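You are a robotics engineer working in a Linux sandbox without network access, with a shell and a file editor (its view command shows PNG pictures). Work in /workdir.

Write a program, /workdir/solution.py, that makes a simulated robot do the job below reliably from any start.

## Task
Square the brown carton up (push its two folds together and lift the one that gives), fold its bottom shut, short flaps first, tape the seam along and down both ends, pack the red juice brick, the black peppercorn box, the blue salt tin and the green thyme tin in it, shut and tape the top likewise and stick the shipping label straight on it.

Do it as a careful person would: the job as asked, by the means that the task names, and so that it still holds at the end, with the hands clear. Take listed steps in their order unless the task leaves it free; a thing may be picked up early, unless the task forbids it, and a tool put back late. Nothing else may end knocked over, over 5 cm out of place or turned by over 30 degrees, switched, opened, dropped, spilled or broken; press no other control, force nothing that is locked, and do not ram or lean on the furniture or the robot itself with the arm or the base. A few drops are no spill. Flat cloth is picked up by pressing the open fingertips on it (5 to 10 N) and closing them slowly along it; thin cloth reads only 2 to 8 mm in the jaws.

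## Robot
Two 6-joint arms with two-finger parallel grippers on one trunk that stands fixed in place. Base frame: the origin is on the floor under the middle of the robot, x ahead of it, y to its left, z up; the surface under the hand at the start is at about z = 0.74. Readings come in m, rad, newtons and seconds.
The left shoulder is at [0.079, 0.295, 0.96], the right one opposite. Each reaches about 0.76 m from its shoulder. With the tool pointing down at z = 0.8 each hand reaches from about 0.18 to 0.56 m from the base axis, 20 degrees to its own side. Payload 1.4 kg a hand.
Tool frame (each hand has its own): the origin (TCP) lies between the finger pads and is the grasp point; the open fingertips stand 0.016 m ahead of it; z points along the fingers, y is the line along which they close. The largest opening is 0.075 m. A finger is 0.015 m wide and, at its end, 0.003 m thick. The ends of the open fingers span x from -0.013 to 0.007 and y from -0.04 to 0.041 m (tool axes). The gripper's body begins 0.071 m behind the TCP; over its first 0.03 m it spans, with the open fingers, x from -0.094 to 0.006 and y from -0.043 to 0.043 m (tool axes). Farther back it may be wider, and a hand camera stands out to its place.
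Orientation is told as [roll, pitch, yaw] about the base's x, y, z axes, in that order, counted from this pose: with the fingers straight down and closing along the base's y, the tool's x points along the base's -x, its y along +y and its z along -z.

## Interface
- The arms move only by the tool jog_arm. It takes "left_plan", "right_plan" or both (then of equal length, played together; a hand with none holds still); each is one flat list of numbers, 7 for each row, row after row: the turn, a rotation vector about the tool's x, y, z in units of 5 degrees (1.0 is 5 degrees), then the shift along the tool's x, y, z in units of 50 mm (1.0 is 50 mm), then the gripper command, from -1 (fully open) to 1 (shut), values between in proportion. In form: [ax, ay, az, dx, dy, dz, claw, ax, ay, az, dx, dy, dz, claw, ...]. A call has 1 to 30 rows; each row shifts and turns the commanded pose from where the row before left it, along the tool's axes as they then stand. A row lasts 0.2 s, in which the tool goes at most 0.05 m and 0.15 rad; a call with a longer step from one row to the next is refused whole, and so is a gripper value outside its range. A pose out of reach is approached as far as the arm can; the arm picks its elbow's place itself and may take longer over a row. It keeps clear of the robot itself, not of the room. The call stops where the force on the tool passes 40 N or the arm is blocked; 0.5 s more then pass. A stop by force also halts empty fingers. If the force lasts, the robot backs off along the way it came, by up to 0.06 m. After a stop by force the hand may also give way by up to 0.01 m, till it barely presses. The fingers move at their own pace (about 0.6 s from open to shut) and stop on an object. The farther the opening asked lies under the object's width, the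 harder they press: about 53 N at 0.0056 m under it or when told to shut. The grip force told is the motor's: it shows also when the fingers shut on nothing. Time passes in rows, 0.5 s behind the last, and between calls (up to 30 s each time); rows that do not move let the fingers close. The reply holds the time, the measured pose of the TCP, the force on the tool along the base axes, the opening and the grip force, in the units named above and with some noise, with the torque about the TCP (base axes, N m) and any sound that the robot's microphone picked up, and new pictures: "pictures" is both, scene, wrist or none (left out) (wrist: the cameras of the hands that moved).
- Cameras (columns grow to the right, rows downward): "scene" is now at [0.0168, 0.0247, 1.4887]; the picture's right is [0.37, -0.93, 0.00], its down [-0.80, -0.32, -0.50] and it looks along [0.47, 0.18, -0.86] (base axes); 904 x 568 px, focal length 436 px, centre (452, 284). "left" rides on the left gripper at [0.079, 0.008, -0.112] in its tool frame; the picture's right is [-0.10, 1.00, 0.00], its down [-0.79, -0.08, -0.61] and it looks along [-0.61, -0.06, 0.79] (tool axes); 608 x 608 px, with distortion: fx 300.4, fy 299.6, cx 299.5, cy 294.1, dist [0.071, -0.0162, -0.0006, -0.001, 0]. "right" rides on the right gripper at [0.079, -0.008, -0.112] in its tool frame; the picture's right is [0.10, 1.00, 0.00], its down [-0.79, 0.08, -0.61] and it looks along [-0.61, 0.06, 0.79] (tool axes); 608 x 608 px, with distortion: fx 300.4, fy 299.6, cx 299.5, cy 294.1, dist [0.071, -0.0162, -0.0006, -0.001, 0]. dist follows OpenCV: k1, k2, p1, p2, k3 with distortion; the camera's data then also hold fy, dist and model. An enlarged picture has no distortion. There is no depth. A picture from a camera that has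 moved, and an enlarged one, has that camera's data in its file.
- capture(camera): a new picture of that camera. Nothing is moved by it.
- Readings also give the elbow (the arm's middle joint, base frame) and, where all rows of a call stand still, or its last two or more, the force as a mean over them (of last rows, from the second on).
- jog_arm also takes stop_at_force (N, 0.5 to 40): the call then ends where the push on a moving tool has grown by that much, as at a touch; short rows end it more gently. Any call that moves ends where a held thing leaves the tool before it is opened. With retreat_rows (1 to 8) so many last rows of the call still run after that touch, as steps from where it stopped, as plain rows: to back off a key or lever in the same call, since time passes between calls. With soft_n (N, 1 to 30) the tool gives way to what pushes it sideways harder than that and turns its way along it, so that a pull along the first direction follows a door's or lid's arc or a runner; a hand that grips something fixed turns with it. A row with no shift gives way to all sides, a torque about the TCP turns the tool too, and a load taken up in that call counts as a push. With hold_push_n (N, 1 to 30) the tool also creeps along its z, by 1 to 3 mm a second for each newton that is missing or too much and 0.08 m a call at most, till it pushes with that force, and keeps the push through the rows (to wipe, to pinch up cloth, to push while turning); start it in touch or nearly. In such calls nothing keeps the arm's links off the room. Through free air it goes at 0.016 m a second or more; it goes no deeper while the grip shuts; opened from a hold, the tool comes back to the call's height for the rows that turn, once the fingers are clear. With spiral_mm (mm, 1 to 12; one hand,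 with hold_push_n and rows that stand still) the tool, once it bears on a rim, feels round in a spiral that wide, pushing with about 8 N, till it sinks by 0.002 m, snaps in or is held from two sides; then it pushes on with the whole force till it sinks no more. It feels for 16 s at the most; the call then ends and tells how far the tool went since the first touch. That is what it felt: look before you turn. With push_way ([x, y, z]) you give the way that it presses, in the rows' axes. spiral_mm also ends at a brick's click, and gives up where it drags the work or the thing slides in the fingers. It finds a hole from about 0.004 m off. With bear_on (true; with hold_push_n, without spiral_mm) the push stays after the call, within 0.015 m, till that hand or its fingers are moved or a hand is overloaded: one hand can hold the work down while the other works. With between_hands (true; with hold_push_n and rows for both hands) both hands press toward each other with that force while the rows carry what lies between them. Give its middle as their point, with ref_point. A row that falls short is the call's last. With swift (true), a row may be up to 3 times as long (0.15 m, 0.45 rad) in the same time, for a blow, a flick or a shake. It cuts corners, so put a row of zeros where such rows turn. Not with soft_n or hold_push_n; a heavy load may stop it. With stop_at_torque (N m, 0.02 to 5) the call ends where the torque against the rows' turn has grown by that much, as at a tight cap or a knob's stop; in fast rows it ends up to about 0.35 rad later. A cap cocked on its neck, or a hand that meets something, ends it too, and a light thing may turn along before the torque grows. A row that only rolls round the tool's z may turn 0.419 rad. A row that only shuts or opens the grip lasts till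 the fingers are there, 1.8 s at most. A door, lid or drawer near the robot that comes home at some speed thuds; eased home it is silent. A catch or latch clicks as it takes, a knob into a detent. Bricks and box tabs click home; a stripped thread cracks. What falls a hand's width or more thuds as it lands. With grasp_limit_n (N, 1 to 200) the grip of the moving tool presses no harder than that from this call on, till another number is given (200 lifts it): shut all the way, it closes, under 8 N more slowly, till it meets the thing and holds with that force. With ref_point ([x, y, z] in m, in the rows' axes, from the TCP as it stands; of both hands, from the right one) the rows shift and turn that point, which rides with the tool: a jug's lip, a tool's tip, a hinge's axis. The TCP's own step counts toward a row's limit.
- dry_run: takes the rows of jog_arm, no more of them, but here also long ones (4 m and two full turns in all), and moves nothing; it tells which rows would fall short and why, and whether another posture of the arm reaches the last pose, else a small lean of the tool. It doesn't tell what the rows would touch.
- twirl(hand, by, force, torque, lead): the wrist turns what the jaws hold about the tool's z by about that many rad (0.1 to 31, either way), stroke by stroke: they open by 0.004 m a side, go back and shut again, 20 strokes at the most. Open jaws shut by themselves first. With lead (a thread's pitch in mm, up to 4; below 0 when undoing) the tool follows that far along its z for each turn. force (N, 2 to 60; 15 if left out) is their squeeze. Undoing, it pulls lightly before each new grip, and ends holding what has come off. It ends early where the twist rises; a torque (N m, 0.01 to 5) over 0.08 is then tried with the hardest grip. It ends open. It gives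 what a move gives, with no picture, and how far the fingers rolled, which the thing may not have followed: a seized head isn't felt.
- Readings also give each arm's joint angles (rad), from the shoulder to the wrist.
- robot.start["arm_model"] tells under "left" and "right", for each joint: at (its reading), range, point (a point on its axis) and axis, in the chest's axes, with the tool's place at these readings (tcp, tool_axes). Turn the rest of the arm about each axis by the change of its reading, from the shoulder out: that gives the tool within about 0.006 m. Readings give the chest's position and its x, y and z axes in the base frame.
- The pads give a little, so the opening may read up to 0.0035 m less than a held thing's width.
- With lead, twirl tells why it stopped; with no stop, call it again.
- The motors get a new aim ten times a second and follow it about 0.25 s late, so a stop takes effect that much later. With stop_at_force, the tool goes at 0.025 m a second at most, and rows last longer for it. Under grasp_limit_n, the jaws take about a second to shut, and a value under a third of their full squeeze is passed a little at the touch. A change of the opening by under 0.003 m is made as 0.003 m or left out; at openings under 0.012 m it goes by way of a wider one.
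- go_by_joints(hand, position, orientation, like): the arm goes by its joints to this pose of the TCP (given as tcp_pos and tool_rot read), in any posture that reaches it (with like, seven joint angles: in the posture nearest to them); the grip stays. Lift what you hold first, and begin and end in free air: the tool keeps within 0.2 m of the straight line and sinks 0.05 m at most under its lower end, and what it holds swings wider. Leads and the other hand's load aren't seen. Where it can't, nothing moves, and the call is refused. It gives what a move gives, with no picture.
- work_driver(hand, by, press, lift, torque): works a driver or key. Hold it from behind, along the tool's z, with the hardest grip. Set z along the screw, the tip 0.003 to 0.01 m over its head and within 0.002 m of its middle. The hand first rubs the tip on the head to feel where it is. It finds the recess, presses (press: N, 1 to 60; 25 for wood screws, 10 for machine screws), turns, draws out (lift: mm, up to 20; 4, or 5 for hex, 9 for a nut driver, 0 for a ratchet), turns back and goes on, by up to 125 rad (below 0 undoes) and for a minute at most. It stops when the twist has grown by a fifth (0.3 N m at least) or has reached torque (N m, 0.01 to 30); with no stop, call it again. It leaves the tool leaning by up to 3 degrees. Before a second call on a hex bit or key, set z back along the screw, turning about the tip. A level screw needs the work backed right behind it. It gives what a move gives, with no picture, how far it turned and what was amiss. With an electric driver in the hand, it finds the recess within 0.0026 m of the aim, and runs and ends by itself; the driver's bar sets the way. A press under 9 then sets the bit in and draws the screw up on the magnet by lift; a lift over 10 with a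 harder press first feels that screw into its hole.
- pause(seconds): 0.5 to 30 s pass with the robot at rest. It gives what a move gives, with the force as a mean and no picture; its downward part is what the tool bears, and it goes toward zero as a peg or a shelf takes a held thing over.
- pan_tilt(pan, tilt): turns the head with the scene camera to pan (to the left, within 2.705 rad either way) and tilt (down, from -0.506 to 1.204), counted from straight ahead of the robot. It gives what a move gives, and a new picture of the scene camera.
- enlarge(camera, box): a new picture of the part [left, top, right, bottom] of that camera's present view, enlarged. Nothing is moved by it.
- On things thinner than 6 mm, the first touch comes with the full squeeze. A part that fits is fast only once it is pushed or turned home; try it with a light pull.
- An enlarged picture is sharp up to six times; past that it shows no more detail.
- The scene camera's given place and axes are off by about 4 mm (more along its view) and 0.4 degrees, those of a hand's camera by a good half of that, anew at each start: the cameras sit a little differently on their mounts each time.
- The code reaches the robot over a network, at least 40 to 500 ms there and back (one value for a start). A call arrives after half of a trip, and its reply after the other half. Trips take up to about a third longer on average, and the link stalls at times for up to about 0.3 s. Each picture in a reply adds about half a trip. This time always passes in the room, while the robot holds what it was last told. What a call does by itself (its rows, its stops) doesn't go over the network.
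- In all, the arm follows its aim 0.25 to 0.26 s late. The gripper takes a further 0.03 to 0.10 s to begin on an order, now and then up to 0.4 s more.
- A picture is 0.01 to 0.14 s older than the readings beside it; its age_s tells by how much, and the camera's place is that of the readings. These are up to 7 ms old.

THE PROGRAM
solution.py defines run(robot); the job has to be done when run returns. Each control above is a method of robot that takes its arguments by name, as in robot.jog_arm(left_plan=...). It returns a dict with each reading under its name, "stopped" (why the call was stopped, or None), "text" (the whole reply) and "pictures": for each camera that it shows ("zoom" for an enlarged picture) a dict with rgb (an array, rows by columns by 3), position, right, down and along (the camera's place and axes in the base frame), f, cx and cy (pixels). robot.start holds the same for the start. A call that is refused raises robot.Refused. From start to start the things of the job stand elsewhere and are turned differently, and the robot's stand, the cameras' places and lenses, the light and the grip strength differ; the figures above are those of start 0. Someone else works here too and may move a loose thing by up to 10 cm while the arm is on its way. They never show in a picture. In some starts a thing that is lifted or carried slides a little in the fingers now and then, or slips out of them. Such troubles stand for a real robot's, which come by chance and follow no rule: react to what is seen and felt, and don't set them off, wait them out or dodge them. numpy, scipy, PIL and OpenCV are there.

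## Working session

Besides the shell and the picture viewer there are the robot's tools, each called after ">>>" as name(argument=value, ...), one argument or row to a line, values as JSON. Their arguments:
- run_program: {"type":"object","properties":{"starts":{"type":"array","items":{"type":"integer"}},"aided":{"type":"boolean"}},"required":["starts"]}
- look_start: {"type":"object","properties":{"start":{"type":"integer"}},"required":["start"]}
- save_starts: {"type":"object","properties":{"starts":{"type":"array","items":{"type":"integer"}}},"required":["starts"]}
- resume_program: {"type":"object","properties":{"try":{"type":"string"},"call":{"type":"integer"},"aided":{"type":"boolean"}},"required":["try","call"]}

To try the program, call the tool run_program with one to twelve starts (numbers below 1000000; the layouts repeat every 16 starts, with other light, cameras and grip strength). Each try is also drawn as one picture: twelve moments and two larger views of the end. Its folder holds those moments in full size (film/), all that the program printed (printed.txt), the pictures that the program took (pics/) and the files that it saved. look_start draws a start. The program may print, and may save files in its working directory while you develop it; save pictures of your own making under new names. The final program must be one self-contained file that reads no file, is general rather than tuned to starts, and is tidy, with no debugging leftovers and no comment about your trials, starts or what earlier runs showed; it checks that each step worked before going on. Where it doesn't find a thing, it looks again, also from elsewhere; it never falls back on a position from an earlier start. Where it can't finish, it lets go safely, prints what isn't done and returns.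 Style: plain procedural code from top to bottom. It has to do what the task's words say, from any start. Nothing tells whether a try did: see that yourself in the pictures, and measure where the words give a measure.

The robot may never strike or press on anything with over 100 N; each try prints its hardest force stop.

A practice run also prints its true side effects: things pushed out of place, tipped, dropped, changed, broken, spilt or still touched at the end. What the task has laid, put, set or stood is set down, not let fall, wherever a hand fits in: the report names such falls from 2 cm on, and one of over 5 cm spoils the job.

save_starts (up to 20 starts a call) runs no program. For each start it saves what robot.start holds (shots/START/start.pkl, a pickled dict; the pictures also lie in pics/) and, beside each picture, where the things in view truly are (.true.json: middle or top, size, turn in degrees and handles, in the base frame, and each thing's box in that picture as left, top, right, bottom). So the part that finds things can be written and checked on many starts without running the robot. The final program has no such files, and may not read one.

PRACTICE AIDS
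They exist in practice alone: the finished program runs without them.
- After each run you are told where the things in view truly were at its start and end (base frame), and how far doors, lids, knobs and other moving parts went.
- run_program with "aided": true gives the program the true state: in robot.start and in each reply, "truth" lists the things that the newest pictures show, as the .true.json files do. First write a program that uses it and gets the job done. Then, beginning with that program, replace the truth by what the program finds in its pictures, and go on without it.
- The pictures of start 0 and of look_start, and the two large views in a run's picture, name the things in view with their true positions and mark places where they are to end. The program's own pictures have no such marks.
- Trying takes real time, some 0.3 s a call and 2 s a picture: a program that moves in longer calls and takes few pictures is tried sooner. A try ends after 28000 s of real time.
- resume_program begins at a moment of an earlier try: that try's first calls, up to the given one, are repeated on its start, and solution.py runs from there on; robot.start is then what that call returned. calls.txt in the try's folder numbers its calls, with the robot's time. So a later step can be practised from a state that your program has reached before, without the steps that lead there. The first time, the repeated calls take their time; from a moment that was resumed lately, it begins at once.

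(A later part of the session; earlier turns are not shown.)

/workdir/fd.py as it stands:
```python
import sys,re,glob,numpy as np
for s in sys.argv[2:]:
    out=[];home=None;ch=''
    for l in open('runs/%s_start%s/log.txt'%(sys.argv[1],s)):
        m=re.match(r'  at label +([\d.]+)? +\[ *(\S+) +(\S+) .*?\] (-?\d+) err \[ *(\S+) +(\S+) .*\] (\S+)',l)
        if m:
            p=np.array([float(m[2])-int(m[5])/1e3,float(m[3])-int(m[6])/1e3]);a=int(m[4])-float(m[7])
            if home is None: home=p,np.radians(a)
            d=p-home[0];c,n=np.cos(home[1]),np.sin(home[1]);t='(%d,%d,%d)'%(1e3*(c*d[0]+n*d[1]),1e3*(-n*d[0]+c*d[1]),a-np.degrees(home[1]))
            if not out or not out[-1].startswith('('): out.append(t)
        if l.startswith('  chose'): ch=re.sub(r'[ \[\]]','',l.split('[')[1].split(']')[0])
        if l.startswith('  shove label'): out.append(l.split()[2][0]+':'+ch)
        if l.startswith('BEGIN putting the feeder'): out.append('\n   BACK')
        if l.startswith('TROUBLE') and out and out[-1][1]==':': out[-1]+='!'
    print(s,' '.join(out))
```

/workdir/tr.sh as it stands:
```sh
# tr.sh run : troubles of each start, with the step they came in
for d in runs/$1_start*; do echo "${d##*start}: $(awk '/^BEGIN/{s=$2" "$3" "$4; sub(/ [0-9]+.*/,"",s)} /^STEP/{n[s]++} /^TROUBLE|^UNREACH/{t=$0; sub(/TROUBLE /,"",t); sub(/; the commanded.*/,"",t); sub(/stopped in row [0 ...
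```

```bash
cd /workdir && cp -r src old/src_119 && python fd.py 119 152 153 168 169 184 185 | cut -c1-600; sh tr.sh 119 900
```

```text
152 (0,0,0) r:55,0,0,1 (28,0,0) r:-20,15,0,0.7! (26,-26,7) r:-20,0,0,0.7! (32,-98,2) r:-20,0,0,1! (32,-120,1) r:-20,0,0,1 (38,-221,3) r:30,45,0,1 (58,-373,13) r:45,15,0,0.7 (58,-373,13) r:45,15,0,0.7 (60,-385,15) r:45,45,0,1.35 (62,-396,14)
153 (0,0,0) r:55,0,0,1 (31,0,0) r:-20,15,0,0.7! (27,-21,8) r:-20,0,0,0.7! (35,-109,3) r:-20,0,0,1 (39,-219,3) r:-20,0,0,1 (41,-337,2) r:0,0,180,1.35 (33,-409,1)
168 (0,0,0) r:55,0,0,1 (114,-493,-88)
169 (0,0,0) r:55,0,0,1 (24,0,1) r:-20,15,0,0.7! (29,-64,7) r:-20,0,0,1! (36,-153,4) r:-20,0,0,1 (40,-250,4) r:30,45,0,1 (49,-346,5) 
   BACK (49,-346,5) r:30,15,0,1 (44,-197,-1) r:55,15,180,0.7 (41,-56,0) r:55,15,180,0.7 (39,-4,2)
184 (0,0,0) r:55,0,0,1 (28,0,0) r:-20,15,0,0.7! (32,-72,7) r:-20,0,0,0.7! (35,-132,3) r:-20,0,0,1 (38,-231,3) r:30,45,0,1 (57,-351,13) 
   BACK (57,-351,14) r:30,15,0,1 (43,-208,0) r:55,0,0,1 (46,-115,0) r:55,15,180,0.7 (45,-3,1)
185 (0,0,0) r:55,0,0,1 (28,0,1) r:-20,15,0,0.7! (27,-25,7) r:-20,0,0,0.7! (31,-40,1) r:-20,0,0,0.7! (36,-134,2) r:-20,0,0,1 (38,-242,3) r:30,45,0,1 (51,-399,12)
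140: [packing] 928:the hand does not get down on the red juice brick| 
141: [squaring the carton] 252:(left hand): the force on the tool passed its limit | 382:(left hand): the force on the tool passed its limit | [standing it bottom] 559:the blue salt tin does not lie as it did| 575:the blue salt tin does not lie as it did| [taping the bottom] 851:the hands cannot reach that| [taping the top] 1653:the hands cannot reach that| 
142: [packing] 939:out of reach| 
143: [taping the top] 1289:the hands cannot reach that| 
146: [making room] 164:the green thyme tin is not in the hand| 198:the green thyme tin does not lie as it did| [taping the bottom] 843:the hands cannot reach that| [packing] 1375:the blue salt tin does not lie as it did| 
152: [making room] 497:the hand does not get down on the red juice brick| 678:(right hand): the arm was blocked (hand on something| 738:(right hand): the arm was blocked (hand on something| 795:(right hand): the arm was blocked (hand on something| [packing] 1847:the hands cannot reach that| 2024:the hands cannot reach that| 2146:the hands cannot reach that| 2182:the green thyme tin does not get to the bottom| 2184:the green thyme tin does not get to the bottom| [taping the top] 2603:the tape has torn| 2746:the tape does not take| 2750:route [ 0.16  0.32  1.74  0.04  0.88 -0.42] [-1.41  | 2751:no free way for the right hand| 2753:route [ 0.16  0.32  1.74  0.04  0.88 -0.42] [-0.3  -| 2754:no free way for the right hand| 2755:route [ 0.16  0.32  1.74  0.04  0.88 -0.42] [-0.3  -| 2756:no free way for the right hand| 2758:route [ 0.16  0.32  1.74  0.04  0.88 -0.42] [-1.41  | 2759:no free way for t
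153: [making room] 625:(right hand): the held thing left the tool| 729:(right hand): the arm was blocked (hand on something| 786:(right hand): the arm was blocked (hand on something| [taping the bottom] 1472:the hands cannot reach that| [packing] 1990:the black peppercorn box does not get to the bottom| 1992:the black peppercorn box does not get to the bottom| 2034:the black peppercorn box does not get to the bottom| 2036:the black peppercorn box does not get to the bottom| 2078:the black peppercorn box does not get to the bottom| 2080:the black peppercorn box does not get to the bottom| 2123:the black peppercorn box does not get to the bottom| 2125:the black peppercorn box does not get to the bottom| 2140:the black peppercorn box does not get to the bottom| 
162: [making room] 248:the black peppercorn box cannot be made out| 
168: [making room] 440:the hands cannot reach that| 778:the label is not to be seen| 
169: [making room] 473:(right hand): the force on the tool passed its limit| 725:(right hand): the arm was blocked (hand on something| 784:(right hand): the arm was blocked (hand on something| [folding the bottom] 1297:the flap is not in the hand| [packing] 1930:the hands cannot reach that| [sticking the label] 2770:the hands cannot reach that| 
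184: [making room] 564:the blue salt tin is not in the hand| 752:(right hand): the arm was blocked (hand on something| 808:(right hand): the arm was blocked (hand on something| [packing] 1759:the hands cannot reach that| [taping the top] 2234:the hands cannot reach that| [sticking the label] 2684:the label has stayed on its feeder| 
185: [making room] 439:the hands cannot reach that| 681:(right hand): the arm was blocked (hand on something| 728:(right hand): the arm was blocked (hand on something| 786:(right hand): the arm was blocked (hand on something| 955:the gun is not to be seen| 
```

```bash
cd /workdir && f(){ grep -v "chose\|^   T\|^left_\|^le$\|^sync\|search" runs/119_start$1/log.txt; }; f 168 | awk '/BEGIN making/{f=1} f' | grep -v "^#" | cut -c1-170 | head -75; echo; f 168 | awk '/shove label/{f=1} f' | head -50 | cut -c1-170
```

```text
BEGIN making room 106 149
STEP draw_gun 106 149
TROUBLE the hands cannot reach that
  at gun 0.00 [-0.143 -0.413  0.769] 145 err [-159   71    0] -180.0
  at gun 0.34 [-0.149 -0.407  0.769] 144 err [-165   77    0] 179.3
  hunt gun 0
  hunt gun 0
  hunt gun 0
  hunt gun 0
  hunt gun 0
  hunt gun 0
  hunt gun 0.89
  at gun  [-0.145 -0.412  0.769] 145 err [-161   72    0] 179.6
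  at gun 0.00 [-0.145 -0.412  0.769] 145 err [-161   72    0] 179.6
  at gun 0.51 [-0.149 -0.408  0.769] 145 err [-165   76    0] 179.5
  hunt gun 0
  hunt gun 0
  hunt gun 0
  hunt gun 0
  hunt gun 0
  hunt gun 0
  hunt gun 0.88
  at gun  [ 0.02  -0.483  0.769] -34 err [4 1 0] 0.9
  at gun 0.00 [ 0.02  -0.483  0.769] -34 err [4 1 0] 0.9
  at gun 0.65 [ 0.023 -0.483  0.769] -33 err [7 1 0] 1.6
STEP draw_gun 154 267
       l [ 0.921  0.151 -0.426] [-0.1  0.3  0.2] r [ 0.022  0.    -0.001] [-3.4 -0.1  7.4]
       l [ 0.921  0.151 -0.426] [-0.1  0.3  0.2] r [ 0.007  0.001 -0.001] [-3.6 -0.   8. ]
       l [ 0.92   0.151 -0.426] [0.2 0.2 0.2] r [-0.001 -0.    -0.001] [-4.5 -0.   7.9]
       l [ 0.92   0.151 -0.426] [0.2 0.2 0.2] r [-0.001 -0.    -0.001] [-4.5 -0.   7.9]
  at gun 0.00 [ 0.023 -0.533  0.769] -33 err [3 2 0] 7.6
  at gun 0.59 [ 0.026 -0.537  0.769] -38 err [ 6 -2  0] 2.8
  hunt gun 0
  hunt gun 0
  hunt gun 0
  hunt gun 0
  hunt gun 0
  hunt gun 0
  hunt gun 0.95
  at gun  [ 0.023 -0.535  0.769] -40 err [3 0 0] 0.6
  at gun 0.00 [ 0.023 -0.535  0.769] -40 err [3 0 0] 0.6
  at gun 0.92 [ 0.025 -0.534  0.769] -40 err [5 1 0] 1.4
STEP draw_gun 188 329
       l [ 0.974  0.156 -0.426] [0.1 0.  0.1] r [ 0.015 -0.001 -0.001] [-2.8 -0.1  7.9]
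       l [ 0.974  0.156 -0.426] [ 0.2 -0.   0.1] r [ 0.009 -0.    -0.001] [-3.9 -0.   8.1]
       l [ 0.974  0.156 -0.426] [ 0.2 -0.   0.1] r [-0.008 -0.    -0.001] [-4.1 -0.1  8. ]
       l [ 0.974  0.156 -0.426] [ 0.2 -0.   0.1] r [-0.008 -0.    -0.001] [-4.1 -0.1  8. ]
  at gun 0.00 [ 0.025 -0.584  0.769] -40 err [ 6 16  0] 2.4
  at gun 0.92 [ 0.025 -0.601  0.769] -40 err [ 6 -1  0] 1.6
  feeder [ 0.028 -0.35   0.   ] opening [ 0.42  -0.005] 32
STEP carry_item 202 351
  at red 0.98 [ 0.416 -0.086  0.758] 83 err [1 0 0] -0.3
  item red juice brick right [ 0.416 -0.086] [ 0.186 -0.531] (-8, 0.5, 0) 1
  at red 0.99 [ 0.416 -0.086  0.758] 83 err [1 0 0] 0.2
  at red 0.59 [ 0.188 -0.534  0.758] -28 err [0 0 0] -0.7
  at red 1.00 [ 0.189 -0.533  0.758] -27 err [1 1 0] 0.1
STEP carry_item 224 410
  at blue 0.80 [ 0.53  -0.017  0.76 ] -22 err [1 0 0] 0
  item blue salt tin right [ 0.53  -0.017] [ 0.275 -0.761] (22, 0.5, 0) 1
  at blue 0.78 [ 0.533 -0.015  0.76 ] -4 err [4 2 0] 0
  at blue 0.81 [ 0.272 -0.76   0.76 ] 5 err [ 1 -2  0] 0
STEP carry_item 244 445
  at green 0.81 [ 0.366 -0.004  0.759] -15 err [0 0 0] 0
  item green thyme tin right [ 0.366 -0.004] [ 0.204 -0.691] (0, 0.5, 0) 0.87
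  at green 0.81 [ 0.366 -0.002  0.759] 3 err [0 2 0] 0
  at green 0.80 [ 0.203 -0.694  0.759] 2 err [ 0 -2  0] 0
STEP carry_item 264 477
  at black 0.96 [0.421 0.15  0.755] 130 err [1 0 0] -0.8
  item black peppercorn box left [0.421 0.15 ] [0.274 0.017] (0, 0.5, 0) 0.3
  at black 0.59 [0.418 0.158 0.755] 132 err [-2  8  0] 1.2
  at black 0.88 [0.281 0.013 0.755] 127 err [1 0 0] 0.3
STEP carry_item 283 506
  at black 0.87 [0.281 0.013 0.755] 127 err [1 0 0] 0.2
  item black peppercorn box right [0.281 0.013] [ 0.169 -0.761] (0, 0.5, 0) 0.18
  at black 0.80 [0.281 0.012 0.755] 127 err [ 1 -1  0] 0.5

  shove label right [ 0.02 -0.02  0.  ] 1.0
#307 t=556.3 r p=[ 0.4268 -0.0746  0.8492] F=[ 2.6 -0.  -0.2] o=0.0700
#308 t=557.6 r p=[ 0.46   -0.0999  0.7964] F=[ 3.2 -1.4 -0.7] o=0.0700
#309 t=558.8 r p=[ 0.4679 -0.1122  0.7774] F=[ 3.8 -1.6 -0.8] o=0.0700
#310 t=559.5 r p=[ 0.4679 -0.1123  0.7772] F=[ 4.4 -1.8 -1. ] o=0.0700
#311 t=561.4 r p=[ 0.4806 -0.1212  0.7844] F=[ 8.2 -5.5 -0. ] o=0.0700
    lag [ 0.001 -0.002 -0.007] 0.7 -0.01
#312 t=562.3 r p=[ 0.4874 -0.1216  0.7845] F=[10.4 -8.2 -0.9] o=0.0700
    lag [ 0.01  -0.007 -0.007] 0.7 -0.06
#313 t=563.1 r p=[ 0.4871 -0.1229  0.7845] F=[11.2 -9.3 -0.4] o=0.0700
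    lag [ 0.009 -0.006 -0.007] 0.82 -0.09
#314 t=563.9 r p=[ 0.4892 -0.1297  0.7866] F=[10.9 -8.8  0.1] o=0.0700
    lag [ 0.003 -0.002 -0.009] 0.94 -0.11
#315 t=564.8 r p=[ 0.4973 -0.1355  0.785 ] F=[ 12.1 -10.   -0. ] o=0.0700
    lag [ 0.007 -0.004 -0.008] 0.94 -0.13
#316 t=565.6 r p=[ 0.5001 -0.1429  0.7877] F=[11.2 -9.3  0.6] o=0.0700
    lag [-0.    -0.001 -0.01 ] 1.06 -0.14
       l [ 0.045 -0.166 -0.701] [-0.7  0.2 -1.2] r [ 0.009 -0.001 -0.005] [ 8.8 -1.2 11.5]
#317 t=567.3 r p=[ 0.4883 -0.1313  0.7804] F=[ 2.2 -0.1 -1. ] o=0.0700
#318 t=569.0 r p=[ 0.4487 -0.0959  0.8424] F=[-1.   0.8  0.3] o=0.0700
#319 t=574.0 r p=[ 0.3164 -0.3778  1.1416] F=[-0.9  0.9  1.2] o=0.0700
  at label 0.00 [ 0.517 -0.161  0.815] -45 err [291 409  75] 89.2
#321 t=577.7 r p=[ 0.4621 -0.244   0.9189] F=[ 0.3  1.  -0.5] o=0.0750
#323 t=581.2 r p=[ 0.3141 -0.3733  1.1372] F=[-1.5  0.3  2.1] o=0.0750
  at label 0.12 [ 0.503 -0.175  0.815] -45 err [277 395  75] 89.4
  hunt label 0.2
  hunt label 0.26
#328 t=592.5 r p=[ 0.1255 -0.501   0.9751] F=[ 1.4 -0.  -2. ] o=0.0750
#330 t=596.7 r p=[ 0.3126 -0.3745  1.1369] F=[-0.8  0.3  2.1] o=0.0750
  hunt label 0.28
#331 t=602.7 l p=[0.3299 0.106  1.0026] F=[ 1.6 -0.6 -1.9] o=0.0750
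#333 t=608.2 l p=[0.227  0.36   1.2212] F=[ 0.4  0.3 -0.8] o=0.0750
#334 t=611.0 l p=[0.2902 0.1726 1.0749] F=[ 0.4 -1.1 -2.7] o=0.0750
#336 t=613.3 l p=[0.2278 0.3591 1.2132] F=[-1.4  0.1  1. ] o=0.0750
  hunt label 0.35
#337 t=616.7 r p=[ 0.3545 -0.4061  0.8852] F=[ 0.2 -2.5 -2.5] o=0.0750
#339 t=619.7 r p=[ 0.3167 -0.3749  1.1399] F=[-1.1  1.   1.7] o=0.0750
#340 t=623.5 r p=[ 0.2367 -0.4869  0.9247] F=[0.1 0.1 0.6] o=0.0750
#342 t=626.6 r p=[ 0.3136 -0.3763  1.1376] F=[-1.6  0.2  2. ] o=0.0750
  hunt label 0.38
#343 t=629.6 r p=[ 0.2697 -0.2149  0.8907] F=[-0.2  1.2 -2.1] o=0.0750
#345 t=632.2 r p=[ 0.3189 -0.3734  1.1385] F=[-1.9  0.5  2.6] o=0.0750
#346 t=637.0 r p=[ 0.3255 -0.2149  1.055 ] F=[-1.4  0.1  1. ] o=0.0750
#348 t=641.2 r p=[ 0.3104 -0.3721  1.1344] F=[-1.1 -0.   2.5] o=0.0750
  hunt label 0.33
#349 t=645.5 r p=[ 0.5782 -0.1767  0.9955] F=[ 0.9 -0.4 -0.4] o=0.0750
#351 t=649.6 r p=[ 0.3164 -0.3763  1.1445] F=[-0.3  0.7 -0. ] o=0.0750
#352 t=654.1 r p=[ 0.3754 -0.1565  0.9717] F=[ 1.3 -1.  -2.7] o=0.0750
#354 t=658.0 r p=[ 0.3131 -0.3777  1.1378] F=[-1.1  0.8  2. ] o=0.0750
  hunt label 0.38
```

View /workdir/runs/119_start168/film.png

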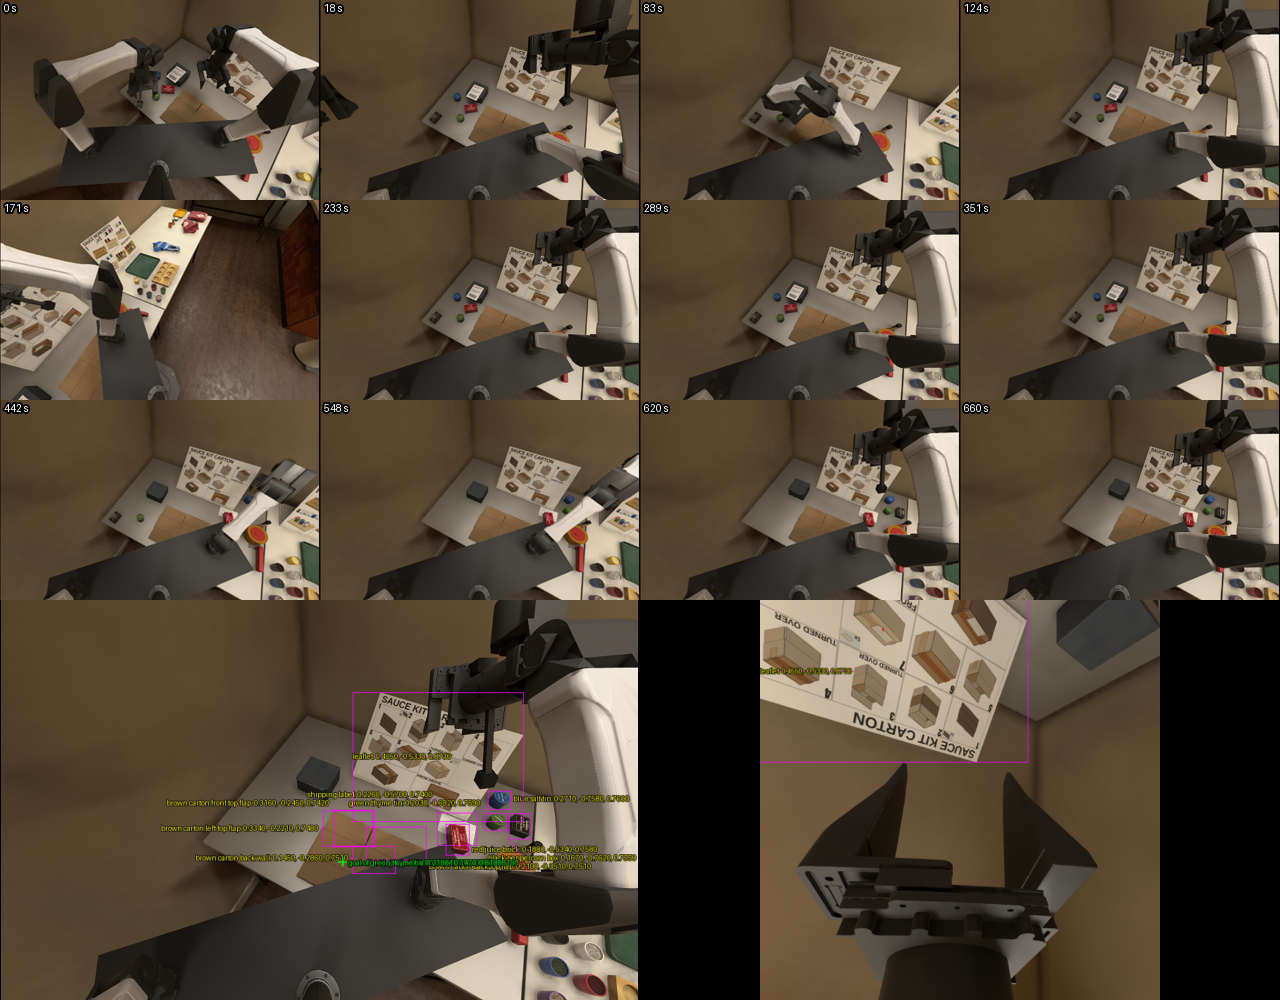

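```bash
cd /workdir && f(){ grep -v "chose\|^   T\|^left_\|^le$\|^sync\|search" runs/119_start$1/log.txt; }; f 185 | grep -E "gun|TROUBLE|BEGIN|item|opening" | cut -c1-150 | uniq -c| head -70; echo; f 162 | tail -32 | grep -v "^#" | cut -c1-150; ls runs/119_start162 | tail -12; for s in 152 153 169 184; do echo $s; f $s | grep -E "(at|hunt) gun" | sed 's/  */ /g' | cut -c1-62 | uniq -c | head -14 | tr '\n' '|'; done
```

```text
      1 BEGIN finding the things 0 0
      1   hunt gun 0.26
      2   hunt gun 0
      1   hunt gun 0.25
      2   hunt gun 0
      1   hunt gun 0.91
      1   at gun  [-0.144 -0.414  0.769] 145 err [-160   70    0] -179.7
      1 BEGIN making room 105 173
      1 STEP draw_gun 105 173
      1 TROUBLE the hands cannot reach that
      1   at gun 0.00 [-0.144 -0.414  0.769] 145 err [-160   70    0] -179.7
      1   at gun 0.45 [-0.146 -0.41   0.769] 145 err [-162   74    0] -179.7
      6   hunt gun 0
      1   hunt gun 0.77
      1   at gun  [ 0.02  -0.485  0.769] -34 err [ 4 -1  0] 0.9
      1   at gun 0.00 [ 0.02  -0.485  0.769] -34 err [ 4 -1  0] 0.9
      1   at gun 0.85 [ 0.02  -0.484  0.769] -33 err [4 0 0] 1.8
      1 STEP draw_gun 132 247
      1   at gun 0.00 [-0.005 -0.528  0.769] -33 err [5 0 0] 1.8
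      1   at gun 0.84 [-0.006 -0.53   0.769] -34 err [ 4 -2  0] 0.6
      1   feeder [ 0.028 -0.4    0.   ] opening [ 0.42  -0.055] 24
      1 STEP carry_item 145 273
      1   item blue salt tin right [0.408 0.167] [ 0.205 -0.692] (32, 0.5, 0) 1
      1 STEP carry_item 165 341
      1   item green thyme tin right [ 0.43  -0.234] [ 0.259 -0.78 ] (0, 0.5, 0) 0.84
      1 STEP carry_item 185 379
      1   item black peppercorn box right [0.285 0.013] [ 0.17  -0.586] (0, 0.5, 0) 0.83
      1 STEP carry_item 207 420
      1   item red juice brick right [0.529 0.055] [ 0.135 -0.727] (28, -1, -14) 0.21
      1 TROUBLE stopped in row 1 (right hand): the arm was blocked (hand on something outside); the commanded pose is now the measured one
      1 TROUBLE stopped in row 2 (right hand): the arm was blocked (hand on something outside); the commanded pose is now the measured one
      1 TROUBLE stopped in row 5 (right hand): the arm was blocked (hand on something outside); the commanded pose is now the measured one
      1   opening [ 0.42  -0.055] 24 1 []
      1   gun spot [ 0.006 -0.582] -155 -0.46 ready 1.0
      1 STEP carry_gun 362 685
      1   at gun 0.77 [-0.006 -0.528  0.769] -35 err [4 0 0] 0.1
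      1    gun lifted off (array([-1., -2., -5.]), 0, 1) F [-1.5  1.6  2.3] o 0.0217
      1   at gun 0.00 [ 0.006 -0.582  0.769] -155 err [ 18  29 -12] -11.5
      1   at gun 0.24 [-0.003 -0.6    0.769] -145 err [  9  11 -12] -2.2
      6   hunt gun 0
      1   hunt gun 0.63
      1   hunt gun 0
      1   hunt gun 0.23
      1   hunt gun 0.65
      1   hunt gun 0.27
      1 TROUBLE the gun is not to be seen
      1 FAILED making room the gun is not to be seen

  hunt black peppercorn box 0
  hunt black peppercorn box 0
  hunt black peppercorn box 0.24
  hunt black peppercorn box 0
  hunt black peppercorn box 0
  hunt black peppercorn box 0
  hunt black peppercorn box 1.0
  at black  [ 0.096 -0.616  0.755] -35 err [1 5 0] -0.1
  at black 0.00 [ 0.096 -0.616  0.755] -35 err [1 5 0] -0.1
  at black 0.58 [ 0.089 -0.626  0.755] -44 err [-6 -5  0] -8.8
  hunt black peppercorn box 0
  hunt black peppercorn box 0
  hunt black peppercorn box 0
  hunt black peppercorn box 0
  hunt black peppercorn box 0
  hunt black peppercorn box 0
  hunt black peppercorn box 0.88
  at black  [ 0.013 -0.411  0.755] 55 err [-82 210   0] 89.6
TROUBLE the black peppercorn box cannot be made out
FAILED making room the black peppercorn box cannot be made out
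fit_159_black.jpg
fit_176_black.jpg
fit_179_black.jpg
fit_196_black.jpg
fit_199_black.jpg
fit_216_black.jpg
fit_219_black.jpg
log.txt
marks.pkl
pics
printed.txt
solution.py
152
      1  hunt gun 0.31|      3  hunt gun 0|      1  hunt gun 0.31|      1  hunt gun 0.21|      1  hunt gun 0.92|      1  at gun [ 0.019 -0.482 0.769] -34 err [3 2 0] 1.4|      1  at gun 0.00 [ 0.019 -0.532 0.769] -34 err [ 2 11 0] 2.4|      1  at gun 0.87 [ 0.02 -0.544 0.769] -36 err [ 3 -1 0] 0.5|      1  at gun 0.77 [ 0.024 -0.546 0.769] -36 err [ 7 -3 0] -0.4|      1  at gun 0.00 [-0.019 -0.512 0.769] 150 err [-4 4 0] 0.6|      1  at gun 0.90 [-0.018 -0.514 0.769] 150 err [-3 2 0] 1.2|      1  at gun 0.00 [-0.018 -0.514 0.769] 150 err [-3 2 0] 1.2|      1  at gun 0.82 [-0.018 -0.515 0.769] 150 err [-3 1 0] 0.8|      1  at gun 0.84 [-0.017 -0.514 0.769] 150 err [-2 2 0] 0.9|153
      1  hunt gun 0.26|      2  hunt gun 0|      1  hunt gun 0.25|      2  hunt gun 0|      1  hunt gun 0.91|      1  at gun [ 0.02 -0.484 0.769] -33 err [4 0 0] 1.6|      1  at gun 0.00 [ 0.02 -0.534 0.769] -33 err [5 5 0] 2.6|      1  at gun 0.84 [ 0.02 -0.539 0.769] -35 err [5 0 0] 1.2|      1  at gun 0.86 [ 0.018 -0.537 0.769] -35 err [3 2 0] 0.7|      1  at gun 0.00 [ 0.026 -0.586 0.769] -39 err [2 7 0] 0.8|      1  at gun 0.74 [ 0.028 -0.594 0.769] -38 err [ 4 -1 0] 1.8|      1  at gun 0.00 [ 0.028 -0.594 0.769] -38 err [ 4 -1 0] 1.8|      1  at gun 0.92 [ 0.028 -0.593 0.769] -39 err [4 0 0] 1.2|      1  at gun 0.93 [ 0.028 -0.592 0.769] -39 err [4 1 0] 0.7|169
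      1  hunt gun 0.25|      2  hunt gun 0|      1  hunt gun 0.25|      2  hunt gun 0|      1  hunt gun 0.81|      1  at gun [ 0.018 -0.481 0.769] -34 err [2 3 0] 1.4|      1  at gun 0.00 [ 0.018 -0.531 0.769] -34 err [0 7 0] 5.4|      1  at gun 0.91 [ 0.02 -0.536 0.769] -38 err [2 2 0] 1.3|      1  at gun 0.00 [ 0.02 -0.536 0.769] -38 err [2 2 0] 1.3|      1  at gun 0.82 [ 0.02 -0.534 0.769] -37 err [2 4 0] 1.9|      1  at gun 0.00 [ 0.02 -0.584 0.769] -37 err [1 7 0] 6.9|      1  at gun 0.89 [ 0.023 -0.588 0.769] -43 err [4 3 0] 0.9|      1  at gun 0.00 [ 0.023 -0.588 0.769] -43 err [4 3 0] 0.9|      1  at gun 0.92 [ 0.022 -0.589 0.769] -43 err [3 2 0] 1.3|184
      1  hunt gun 0|      1  hunt gun 0.3|      1  hunt gun 0.21|      1  hunt gun 0.2|      1  hunt gun 0.21|      1  hunt gun 0|      1  hunt gun 0.8|      1  at gun [ 0.018 -0.483 0.769] -34 err [2 1 0] 0.6|      1  at gun 0.00 [ 0.018 -0.533 0.769] -34 err [-1 -3 0] 4.6|      1  at gun 0.80 [ 0.022 -0.53 0.769] -39 err [3 0 0] 0.3|      1  at gun 0.00 [ 0.022 -0.58 0.769] -39 err [2 3 0] 4.3|      1  at gun 0.89 [ 0.022 -0.583 0.769] -42 err [2 0 0] 1.2|      1  at gun 0.00 [ 0.022 -0.583 0.769] -42 err [2 0 0] 1.2|      1  at gun 0.93 [ 0.022 -0.584 0.769] -42 err [ 2 -1 0] 1.2|
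```

```bash
cd /workdir && f(){ grep -v "^   T\|^left_\|^le$\|^sync" runs/119_start$1/log.txt; }; cat src/i_label.py; f 169 | awk '/BEGIN putting the feeder/{f=1} f' | grep -v "^#\|lag\|^       l" | cut -c1-200 | tail -22; echo ==153;  f 153 | awk '/BEGIN packing/{f=1} f' | grep -v "^       l" | awk '/slot red/{f=1} f' | cut -c1-200 | head -64
```

```text
# ---- the label
def label_grip(lean, slant, camera, x, z):
    """A pose in the label's frame with the jaws on its near end, slanted to its length."""
    return tool(lean, slant, camera, 0.016 - LABEL[0] / 2 + x, 0, z)
def label_spot():
    """The frame that the label is to have on the left half of the top."""
    return seam(S['K']) @ frame(rz(np.pi), -0.032 * Y)
def label_ways(slant, camera):
    """The left hand's ways to peel the label off and to lay it down, far end first."""
    free = LABEL[0] - 0.016; peel = (-0.045, 0), (0, 0), (-0.005, 0.03), (-0.03, 0.09)
    lay = [(free - np.sqrt(free ** 2 - min(z, 0.05) ** 2), z) for z in (0.075, 0.05, 0.035, 0.02, 0.006)] + [(-0.04, 0.015)]
    yield pick('left', S['at']['label'], ways(lambda lean: [label_grip(lean, slant, camera, *p) for p in peel], (70, 65, 60, 52)), 0.01, width=0.03, touch=['label'])
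    yield pick('left', label_spot(), ways(lambda lean: [label_grip(lean, slant, camera, *p) for p in lay], (62, 56, 50)), 0.006, width=0, touch=['carton'])
def best_label_grip():
    grips = list(itertools.product(range(-45, 46, 5), (90, -90))); del S['things']['label'][2:]
    return search(lambda how: (r for _, r in label_ways(*how)), grips, [abs(slant) / 60 for slant, _ in grips])
def dabs(*places):
    """The right hand's poses over and on these places of the label."""
    options = ways(lambda lean, toward, camera: [tool(lean, toward, camera, x, y, z) for x, y in places for z in (0.025, 0)], (12, 5), (90, 45, 0, 135), range(0, 360, 45))
    return best(pick('right', label_spot(), options, 0.015, width=0.03, touch=['carton']))[0][0].reshape(-1, 2, 4, 4)
def lay_label():
    """Peel the label off its feeder, lay it on the carton, and hold it there while the fingers let go."""
    locate('label'); slant, camera = best_label_grip()[0]; ((near, grip, *lift), _), ((above, *lay, off), _) = best(*label_ways(slant, camera))
    travel('left', near, 0.03); servo('left', near); was = S['at']['label']; pic = close_up(was[:3, 3], 0.1)
    if in_view('label', pic) and (not check('label', [pic], 0.012, 0.5) or norm((S['at']['label'] - was)[:3, 3]) > 0.006): raise Failed('the label is not where it was')
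    del S['things']['label'][2:]; go('left', grip, speed=0.05); servo('left', grip, limit=5); jaws('left', 0); go('left', *lift, speed=0.06)
    lab('lifted')  # dev
    carry('left', np.eye(4), np.array([(x, 0, z, 0.03) for x in (-0.015, 0.015) for z in (0.04, 0.07)])); travel('left', above, speed=0.15); carry('left', None, None); servo('left', above)
    lab('above')  # dev
    if check('label', [close_up(was[:3, 3], 0.1)]): raise Failed('the label has stayed on its feeder')
    R = axes(above[:3, 2], label_spot()[:3, :3] @ level((90 + slant) * D))[:, [2, 0, 1]] @ ry(5 * D) @ rz(-slant * D); held = frame(R, tip('left')) @ offset(LABEL[0] / 2 - 0.016, 0, 0)
    T, share = refine([close_up(held[:3, 3], 0.12)], 'white', KINDS['label'][3], held, 0.02, 0.5)
    P('  label held', round(share, 2), np.round(at(inv(held), T[:3, 3]), 3), round(heading((inv(held) @ T)[:3, 0]) / D, 1))  # dev
    if share > 0.6: *lay, off = held @ inv(T) @ np.array([*lay, off])
    go('left', *lay, speed=0.04); servo('left', lay[-1], limit=5); (over, hold), = dabs((0.035, 0))
    lab('laid')  # dev
    travel('right', over, 0.03); servo('right', shifted(hold, 0.012 * Z)); push('right', hold, -6 * Z)
    play({'left': bear('left', shifted(lay[-1], 0.004 * Z))}, widths={'left': 0.014}); go('left', off, speed=0.04); park('left'); lift_off('right', hold, 0.03 * Z)
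    lab('free')  # dev
def label_lies():
    """Look whether the label lies straight on the top."""
    measure(); goal = label_spot(); T, share = refine([close_up(goal[:3, 3], 0.14)], 'white', KINDS['label'][3], goal, 0.02)
    P('  label lies', round(share, 2), np.round(at(inv(goal), T[:3, 3]), 3), round(heading((inv(goal) @ T)[:3, 0]) / D, 1))  # dev
    return share > 0.5 and norm((T - goal)[:3, 0]) < 10 * D
def stick_label():
    persist(lay_label, label_lies); spots = dabs(*[(x, y) for x in (0.035, 0, -0.035) for y in (0.015, -0.015)]); travel('right', spots[0][0], 0.03)
    for over, on in spots: go('right', over); push('right', on, -5 * Z); push('right', over, 0 * Z)
    lab('dabbed')  # dev
    if not label_lies(): raise Failed('the label does not lie straight')
def lab(tag):  # dev
    T = label_spot(); t = truth().get('shipping label')
    P('   label', tag, t and (np.round(at(inv(T), t['centre']), 3), round(t['yaw'] + 90 - heading(T[:3, 0]) / D), t['tilt'], t['foot_top_z']), 'tip', np.round(at(inv(T), tip('left')), 3), np.round(felt('left'), 1), opening('left'))
  at label 1.00 [ 0.519 -0.171  0.815] -43 err [-1  2  0] -0.1
MARK s12 1277
BEGIN sticking the label on 1277 2052
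STEP lay_label 1277 2052
  at label 1.00 [ 0.519 -0.171  0.815] -43 err [-1  2  0] -0.1
  search 1 price 0.00
  chose left [60] 0.01 {}
  chose left [62] 0.006 {}
  at label 1.00 [ 0.519 -0.171  0.815] -43 err [-1  2  0] -0.1
   label lifted (array([ 0.152, -0.167,  0.022]), -9, 43, [0.837, 0.91]) tip [ 0.12  -0.164  0.049] [-3.7  2.2  2.1] 0.0002
   label above (array([ 0.005, -0.001,  0.052]), -1, 42, [0.868, 0.939]) tip [-0.027  0.001  0.076] [-3.   0.4  2.1] 0.0002
  at label 0.01 [ 0.511 -0.176  0.815] -52 err [  41 -253  -88] -16.1
  label held 0.72 [-0.009  0.006 -0.006] -1.4
  chose right [12, 90, 270] 0.0056 {'reach': ((0.06), 0, [0.7, 1.1, 0.5, 1.3, 0.1, -1.7])}
   label laid (array([ 0.012, -0.005,  0.009]), 1, 3, [0.85, 0.871]) tip [-0.028 -0.007  0.01 ] [-0.7 -0.2 -0.7] 0.0002
   label free (array([ 0.009, -0.005, -0.001]), 1, 0, [0.85, 0.85]) tip [-0.348  0.088  0.361] [-1.1  0.7  0.3] 0.0143
  shares [0.73 0.73]
  == measured 0.73 front wall err [-1.  2. -0.] K [0.447 0.055 0.795] long axis 144.8 skew 90.1 [[90, 90, 90, 90], [90, 90, 90, 90]]
  label lies 1.0 [ 0.008 -0.005  0.   ] 1.4
  chose right [12, 90, 270] -1.0079 {'reach': ((-0.08), 0, [0.7, 1.2, 0.2, 1.5, 0.1, -1.7])}
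TROUBLE the hands cannot reach that
FAILED sticking the label on the hands cannot reach that
==153
  slot red juice brick [-0.05   0.034  0.   ] 0.96 right (22, 0.5, 0) 0.98
  chose right [0] 0.008 {}
  chose right [np.float64(12.0), 0, 0, 0, 15] 0.0098 {'carton': ((0.01), 4)}
  chose right [0] 0.008 {}
#871 t=1487.7 r p=[ 0.5785 -0.3028  0.8889] F=[ 0.2 -0.3 -0.4] o=0.0696
  at red 0.87 [ 0.594 -0.299  0.782] -40 err [6 3 0] 19.9
#873 t=1489.3 r p=[ 0.5962 -0.2939  0.8518] F=[ 0.1 -0.3 -1.2] o=0.0696
#874 t=1490.2 r p=[ 0.5951 -0.2951  0.8502] F=[ 0.1 -0.3 -1.5] o=0.0696
#875 t=1491.6 r p=[ 0.5921 -0.2967  0.8142] F=[ 0.6 -0.1 -1.7] o=0.0696
#876 t=1492.4 r p=[ 0.5923 -0.2961  0.8105] F=[ 0.7 -0.2 -2.4] o=0.0696
#877 t=1493.3 r p=[ 0.5916 -0.2947  0.809 ] F=[ 0.6 -0.3 -2.6] o=0.0696
#878 t=1495.5 r p=[ 0.591  -0.2967  0.8036] F=[ 0.1 -0.1 -1. ] o=0.0487
#879 t=1497.1 r p=[ 0.5895 -0.296   0.8803] F=[0.4 0.1 0.6] o=0.0487
#880 t=1501.4 r p=[ 0.3765 -0.0224  0.961 ] F=[ 0.4 -0.3 -2.2] o=0.0487
#881 t=1502.9 r p=[ 0.4116 -0.0388  0.907 ] F=[ 0.4 -0.  -2.4] o=0.0486
#882 t=1503.7 r p=[ 0.4111 -0.0407  0.8953] F=[ 0.4 -0.1 -0.9] o=0.0486
#883 t=1505.1 r p=[ 0.3896 -0.0077  0.8643] F=[ 0.2 -0.3  1.8] o=0.0486
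#884 t=1505.9 r p=[ 0.3922 -0.0073  0.8682] F=[ 0.1 -0.3  2.4] o=0.0486
#885 t=1506.7 r p=[ 0.3928 -0.0058  0.8688] F=[-0.1 -0.3  2.9] o=0.0486
#886 t=1508.3 r p=[ 0.3964 -0.0019  0.8365] F=[ 1.   0.7 -2.8] o=0.0486
#887 t=1509.5 r p=[ 0.3872 -0.0097  0.8131] F=[ 0.8  0.7 -2.9] o=0.0486
#888 t=1510.9 r p=[ 0.3873 -0.0087  0.8123] F=[ 0.6  0.5 -2.4] o=0.0577
   item {'name': 'red juice brick', 'centre': [0.391, -0.007, 0.792], 'size': [0.085, 0.048, 0.036], 'yaw': -114.0, 'tilt': 90, 'foot_top_z': [0.747, 0.836]} [ 0.391 -0.007  0.788]
#889 t=1513.5 r p=[ 0.3768 -0.0267  0.9471] F=[-0.3 -0.1  2.9] o=0.0576
#890 t=1516.1 r p=[ 0.3158 -0.3776  1.1467] F=[ 0.5  0.5 -0.4] o=0.0576
  inside ('red', array([-0.036,  0.037]), array([0.055, 0.051]))
  shares [0.78 0.78]
  == measured 0.78 front wall err [-1.  2. -0.] K [ 0.431 -0.048  0.795] long axis 154.8 skew 89.6 [[90, 90, 90, 90], [-46, -54, 0, 2]]
STEP placed_step 893 1516
  at black 0.64 [ 0.184 -0.567  0.755] -30 err [-2  3  0] 0.3
  search 1 price 0.00
  search 0.88 price 0.00
  search 0.13 price 0.14
  slot black peppercorn box [-0.05  -0.034  0.   ] 0.88 right (15, 0.5, 0) 0.13
STEP carry_item 894 1516
  at black 0.64 [ 0.184 -0.567  0.755] -30 err [-2  3  0] 0.4
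  search 0.75 price 0.17
  search -155.2 price 0.11
  search 0.75 price 0.08
  search 1 price 0.34
  chose right [0] 0.008 {}
  item black peppercorn box right [ 0.184 -0.567] [ 0.363 -0.39 ] (28, 0.5, 14) 1
  chose right [0] 0.006 {'label': ((0.006), 1)}
#896 t=1522.9 r p=[ 0.1893 -0.5737  0.837 ] F=[ 1.3 -0.6 -3. ] o=0.0656
  at black 0.47 [ 0.188 -0.567  0.755] -27 err [2 3 0] 2.6
#898 t=1524.5 r p=[ 0.192  -0.5703  0.7933] F=[ 1.7 -0.6 -3.7] o=0.0656
#899 t=1525.3 r p=[ 0.1924 -0.57    0.7923] F=[ 1.4 -0.5 -3.1] o=0.0656
#900 t=1526.7 r p=[ 0.1931 -0.5737  0.758 ] F=[ 1.7 -1.1 -5.5] o=0.0656
#901 t=1527.5 r p=[ 0.1925 -0.5703  0.7527] F=[ 1.4 -0.7 -4.4] o=0.0656
#902 t=1528.3 r p=[ 0.1926 -0.5699  0.7522] F=[ 1.2 -0.5 -3.6] o=0.0656
#903 t=1530.6 r p=[ 0.1924 -0.5689  0.7512] F=[ 0.9 -0.4 -2.7] o=0.0459
#904 t=1532.2 r p=[ 0.1915 -0.5678  0.828 ] F=[-0.5  0.3  2.3] o=0.0459
#905 t=1535.4 r p=[ 0.3686 -0.3971  0.8386] F=[ 1.5 -0.8 -4.1] o=0.0459
#906 t=1536.8 r p=[ 0.3695 -0.3962  0.7733] F=[ 1.8 -1.1 -5.2] o=0.0459
#907 t=1537.9 r p=[ 0.3669 -0.3955  0.7576] F=[ 1.8 -1.  -5.1] o=0.0459
#908 t=1538.7 r p=[ 0.3671 -0.3941  0.757 ] F=[ 1.7 -0.8 -4.4] o=0.0459
#909 t=1539.5 r p=[ 0.3675 -0.3956  0.7557] F=[ 1.3 -0.6 -3.3] o=0.0459
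#910 t=1540.5 r p=[ 0.3673 -0.3954  0.7555] F=[ 1.2 -0.6 -3.1] o=0.0699
#911 t=1542.1 r p=[ 0.3617 -0.3937  0.827 ] F=[-1.3  0.8  4.2] o=0.0699
#912 t=1544.4 r p=[ 0.316  -0.38    1.1441] F=[-0.2  0.3  0.8] o=0.0699
  at black 0.81 [ 0.362 -0.393  0.755] -44 err [-1  1  0] -0.3
  search 0.88 price 0.10
  chose right [0] 0.008 {}
  chose right [np.float64(-17.0), 0, 0, 0, 15] 0.0088 {'reach': ((0.09), 3, [0.6, 1.0, 1.0, 1.4, -0.1, 1.1]), 'packed': ((0.009), 4)}
```

```bash
cd /workdir && grep -n "capture\|pan_tilt\|enlarge" runs/119_start185/calls.txt | sed -n 45,62p | cut -c1-120; ls runs/119_start185/pics | sed -n 95,135p | grep png | tr '\n' ' '; grep -n "hunt gun" -B3 runs/119_start185/log.txt | head -30 | cut -c1-120
```

```text
74:74 116.7 s capture
76:76 120.1 s capture
78:78 122.8 s capture
80:80 128.5 s enlarge
81:81 128.9 s capture
82:82 132.7 s enlarge
83:83 133.2 s enlarge
84:84 133.9 s enlarge
86:86 137.0 s pan_tilt
87:87 139.3 s pan_tilt
88:88 141.1 s pan_tilt
89:89 151.9 s enlarge
90:90 152.5 s enlarge
91:91 153.1 s enlarge
93:93 157.4 s capture
96:96 169.0 s capture
98:98 173.7 s capture
99:99 174.4 s enlarge
087_right.png 089_right.png 092_right.png 094_zoom.png 095_scene.png 096_zoom.png 097_zoom.png 098_zoom.png 100_scene.png 101_scene.png 102_scene.png 103_zoom.png 105_zoom.png 106_zoom.png 108_right.png 112_right.png 115_scene.png 116_zoom.png 117_scene.png 118_zoom.png 46-#79 t=126.1 r p=[ 0.3144 -0.3761  1.1397] F=[ 0.4 -0.1 -0.2] o=0.0750
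47-calibrated right 127 0.77 [ 0.4  0.6  0.7 -1.5 -0.7 -2. ] [ 0.   -0.04 -0.08  0.11  0.25  0.  ] [-0.4 -0.9  0.1] [-1.
48-  at carton 0.61 [ 0.252 -0.18   0.74 ] -45 err [ 1  0 -2] 0.0
49:  hunt gun 0.26
50:  hunt gun 0
51:  hunt gun 0
52-#85 t=135.3 l p=[0.2391 0.3276 1.2095] F=[-0.7 -0.   0.3] o=0.0750
53:  hunt gun 0.25
54:  hunt gun 0
55:  hunt gun 0
--
57-#94 t=161.0 r p=[ 0.3145 -0.3763  1.1439] F=[-0.5 -0.4  1.2] o=0.0750
58-#95 t=168.7 r p=[-0.1219 -0.5156  0.9042] F=[-2.3  2.5 -2.1] o=0.0750
59-#97 t=173.2 r p=[ 0.3129 -0.3791  1.1435] F=[-0.2  0.6  1.2] o=0.0750
60:  hunt gun 0.91
--
443-#110 t=191.1 r p=[-0.0619 -0.5378  0.8527] F=[-2.8  0.9 -1.9] o=0.0750
444-#112 t=195.1 r p=[ 0.3185 -0.3788  1.1446] F=[-1.4  1.1  1.7] o=0.0750
445-  at gun 0.45 [-0.146 -0.41   0.769] 145 err [-162   74    0] -179.7
446:  hunt gun 0
447:  hunt gun 0
448:  hunt gun 0
449:  hunt gun 0
450:  hunt gun 0
451:  hunt gun 0
--
453-#125 t=227.7 r p=[ 0.3147 -0.3795  1.1446] F=[-0.2  0.4  1.2] o=0.0750
454-#126 t=235.2 r p=[ 0.0452 -0.4945  0.9301] F=[-0.8  1.1 -1.7] o=0.0750
455-#128 t=239.4 r p=[ 0.3158 -0.3817  1.1437] F=[-0.8  0.7  1.9] o=0.0750
456:  hunt gun 0.77
```

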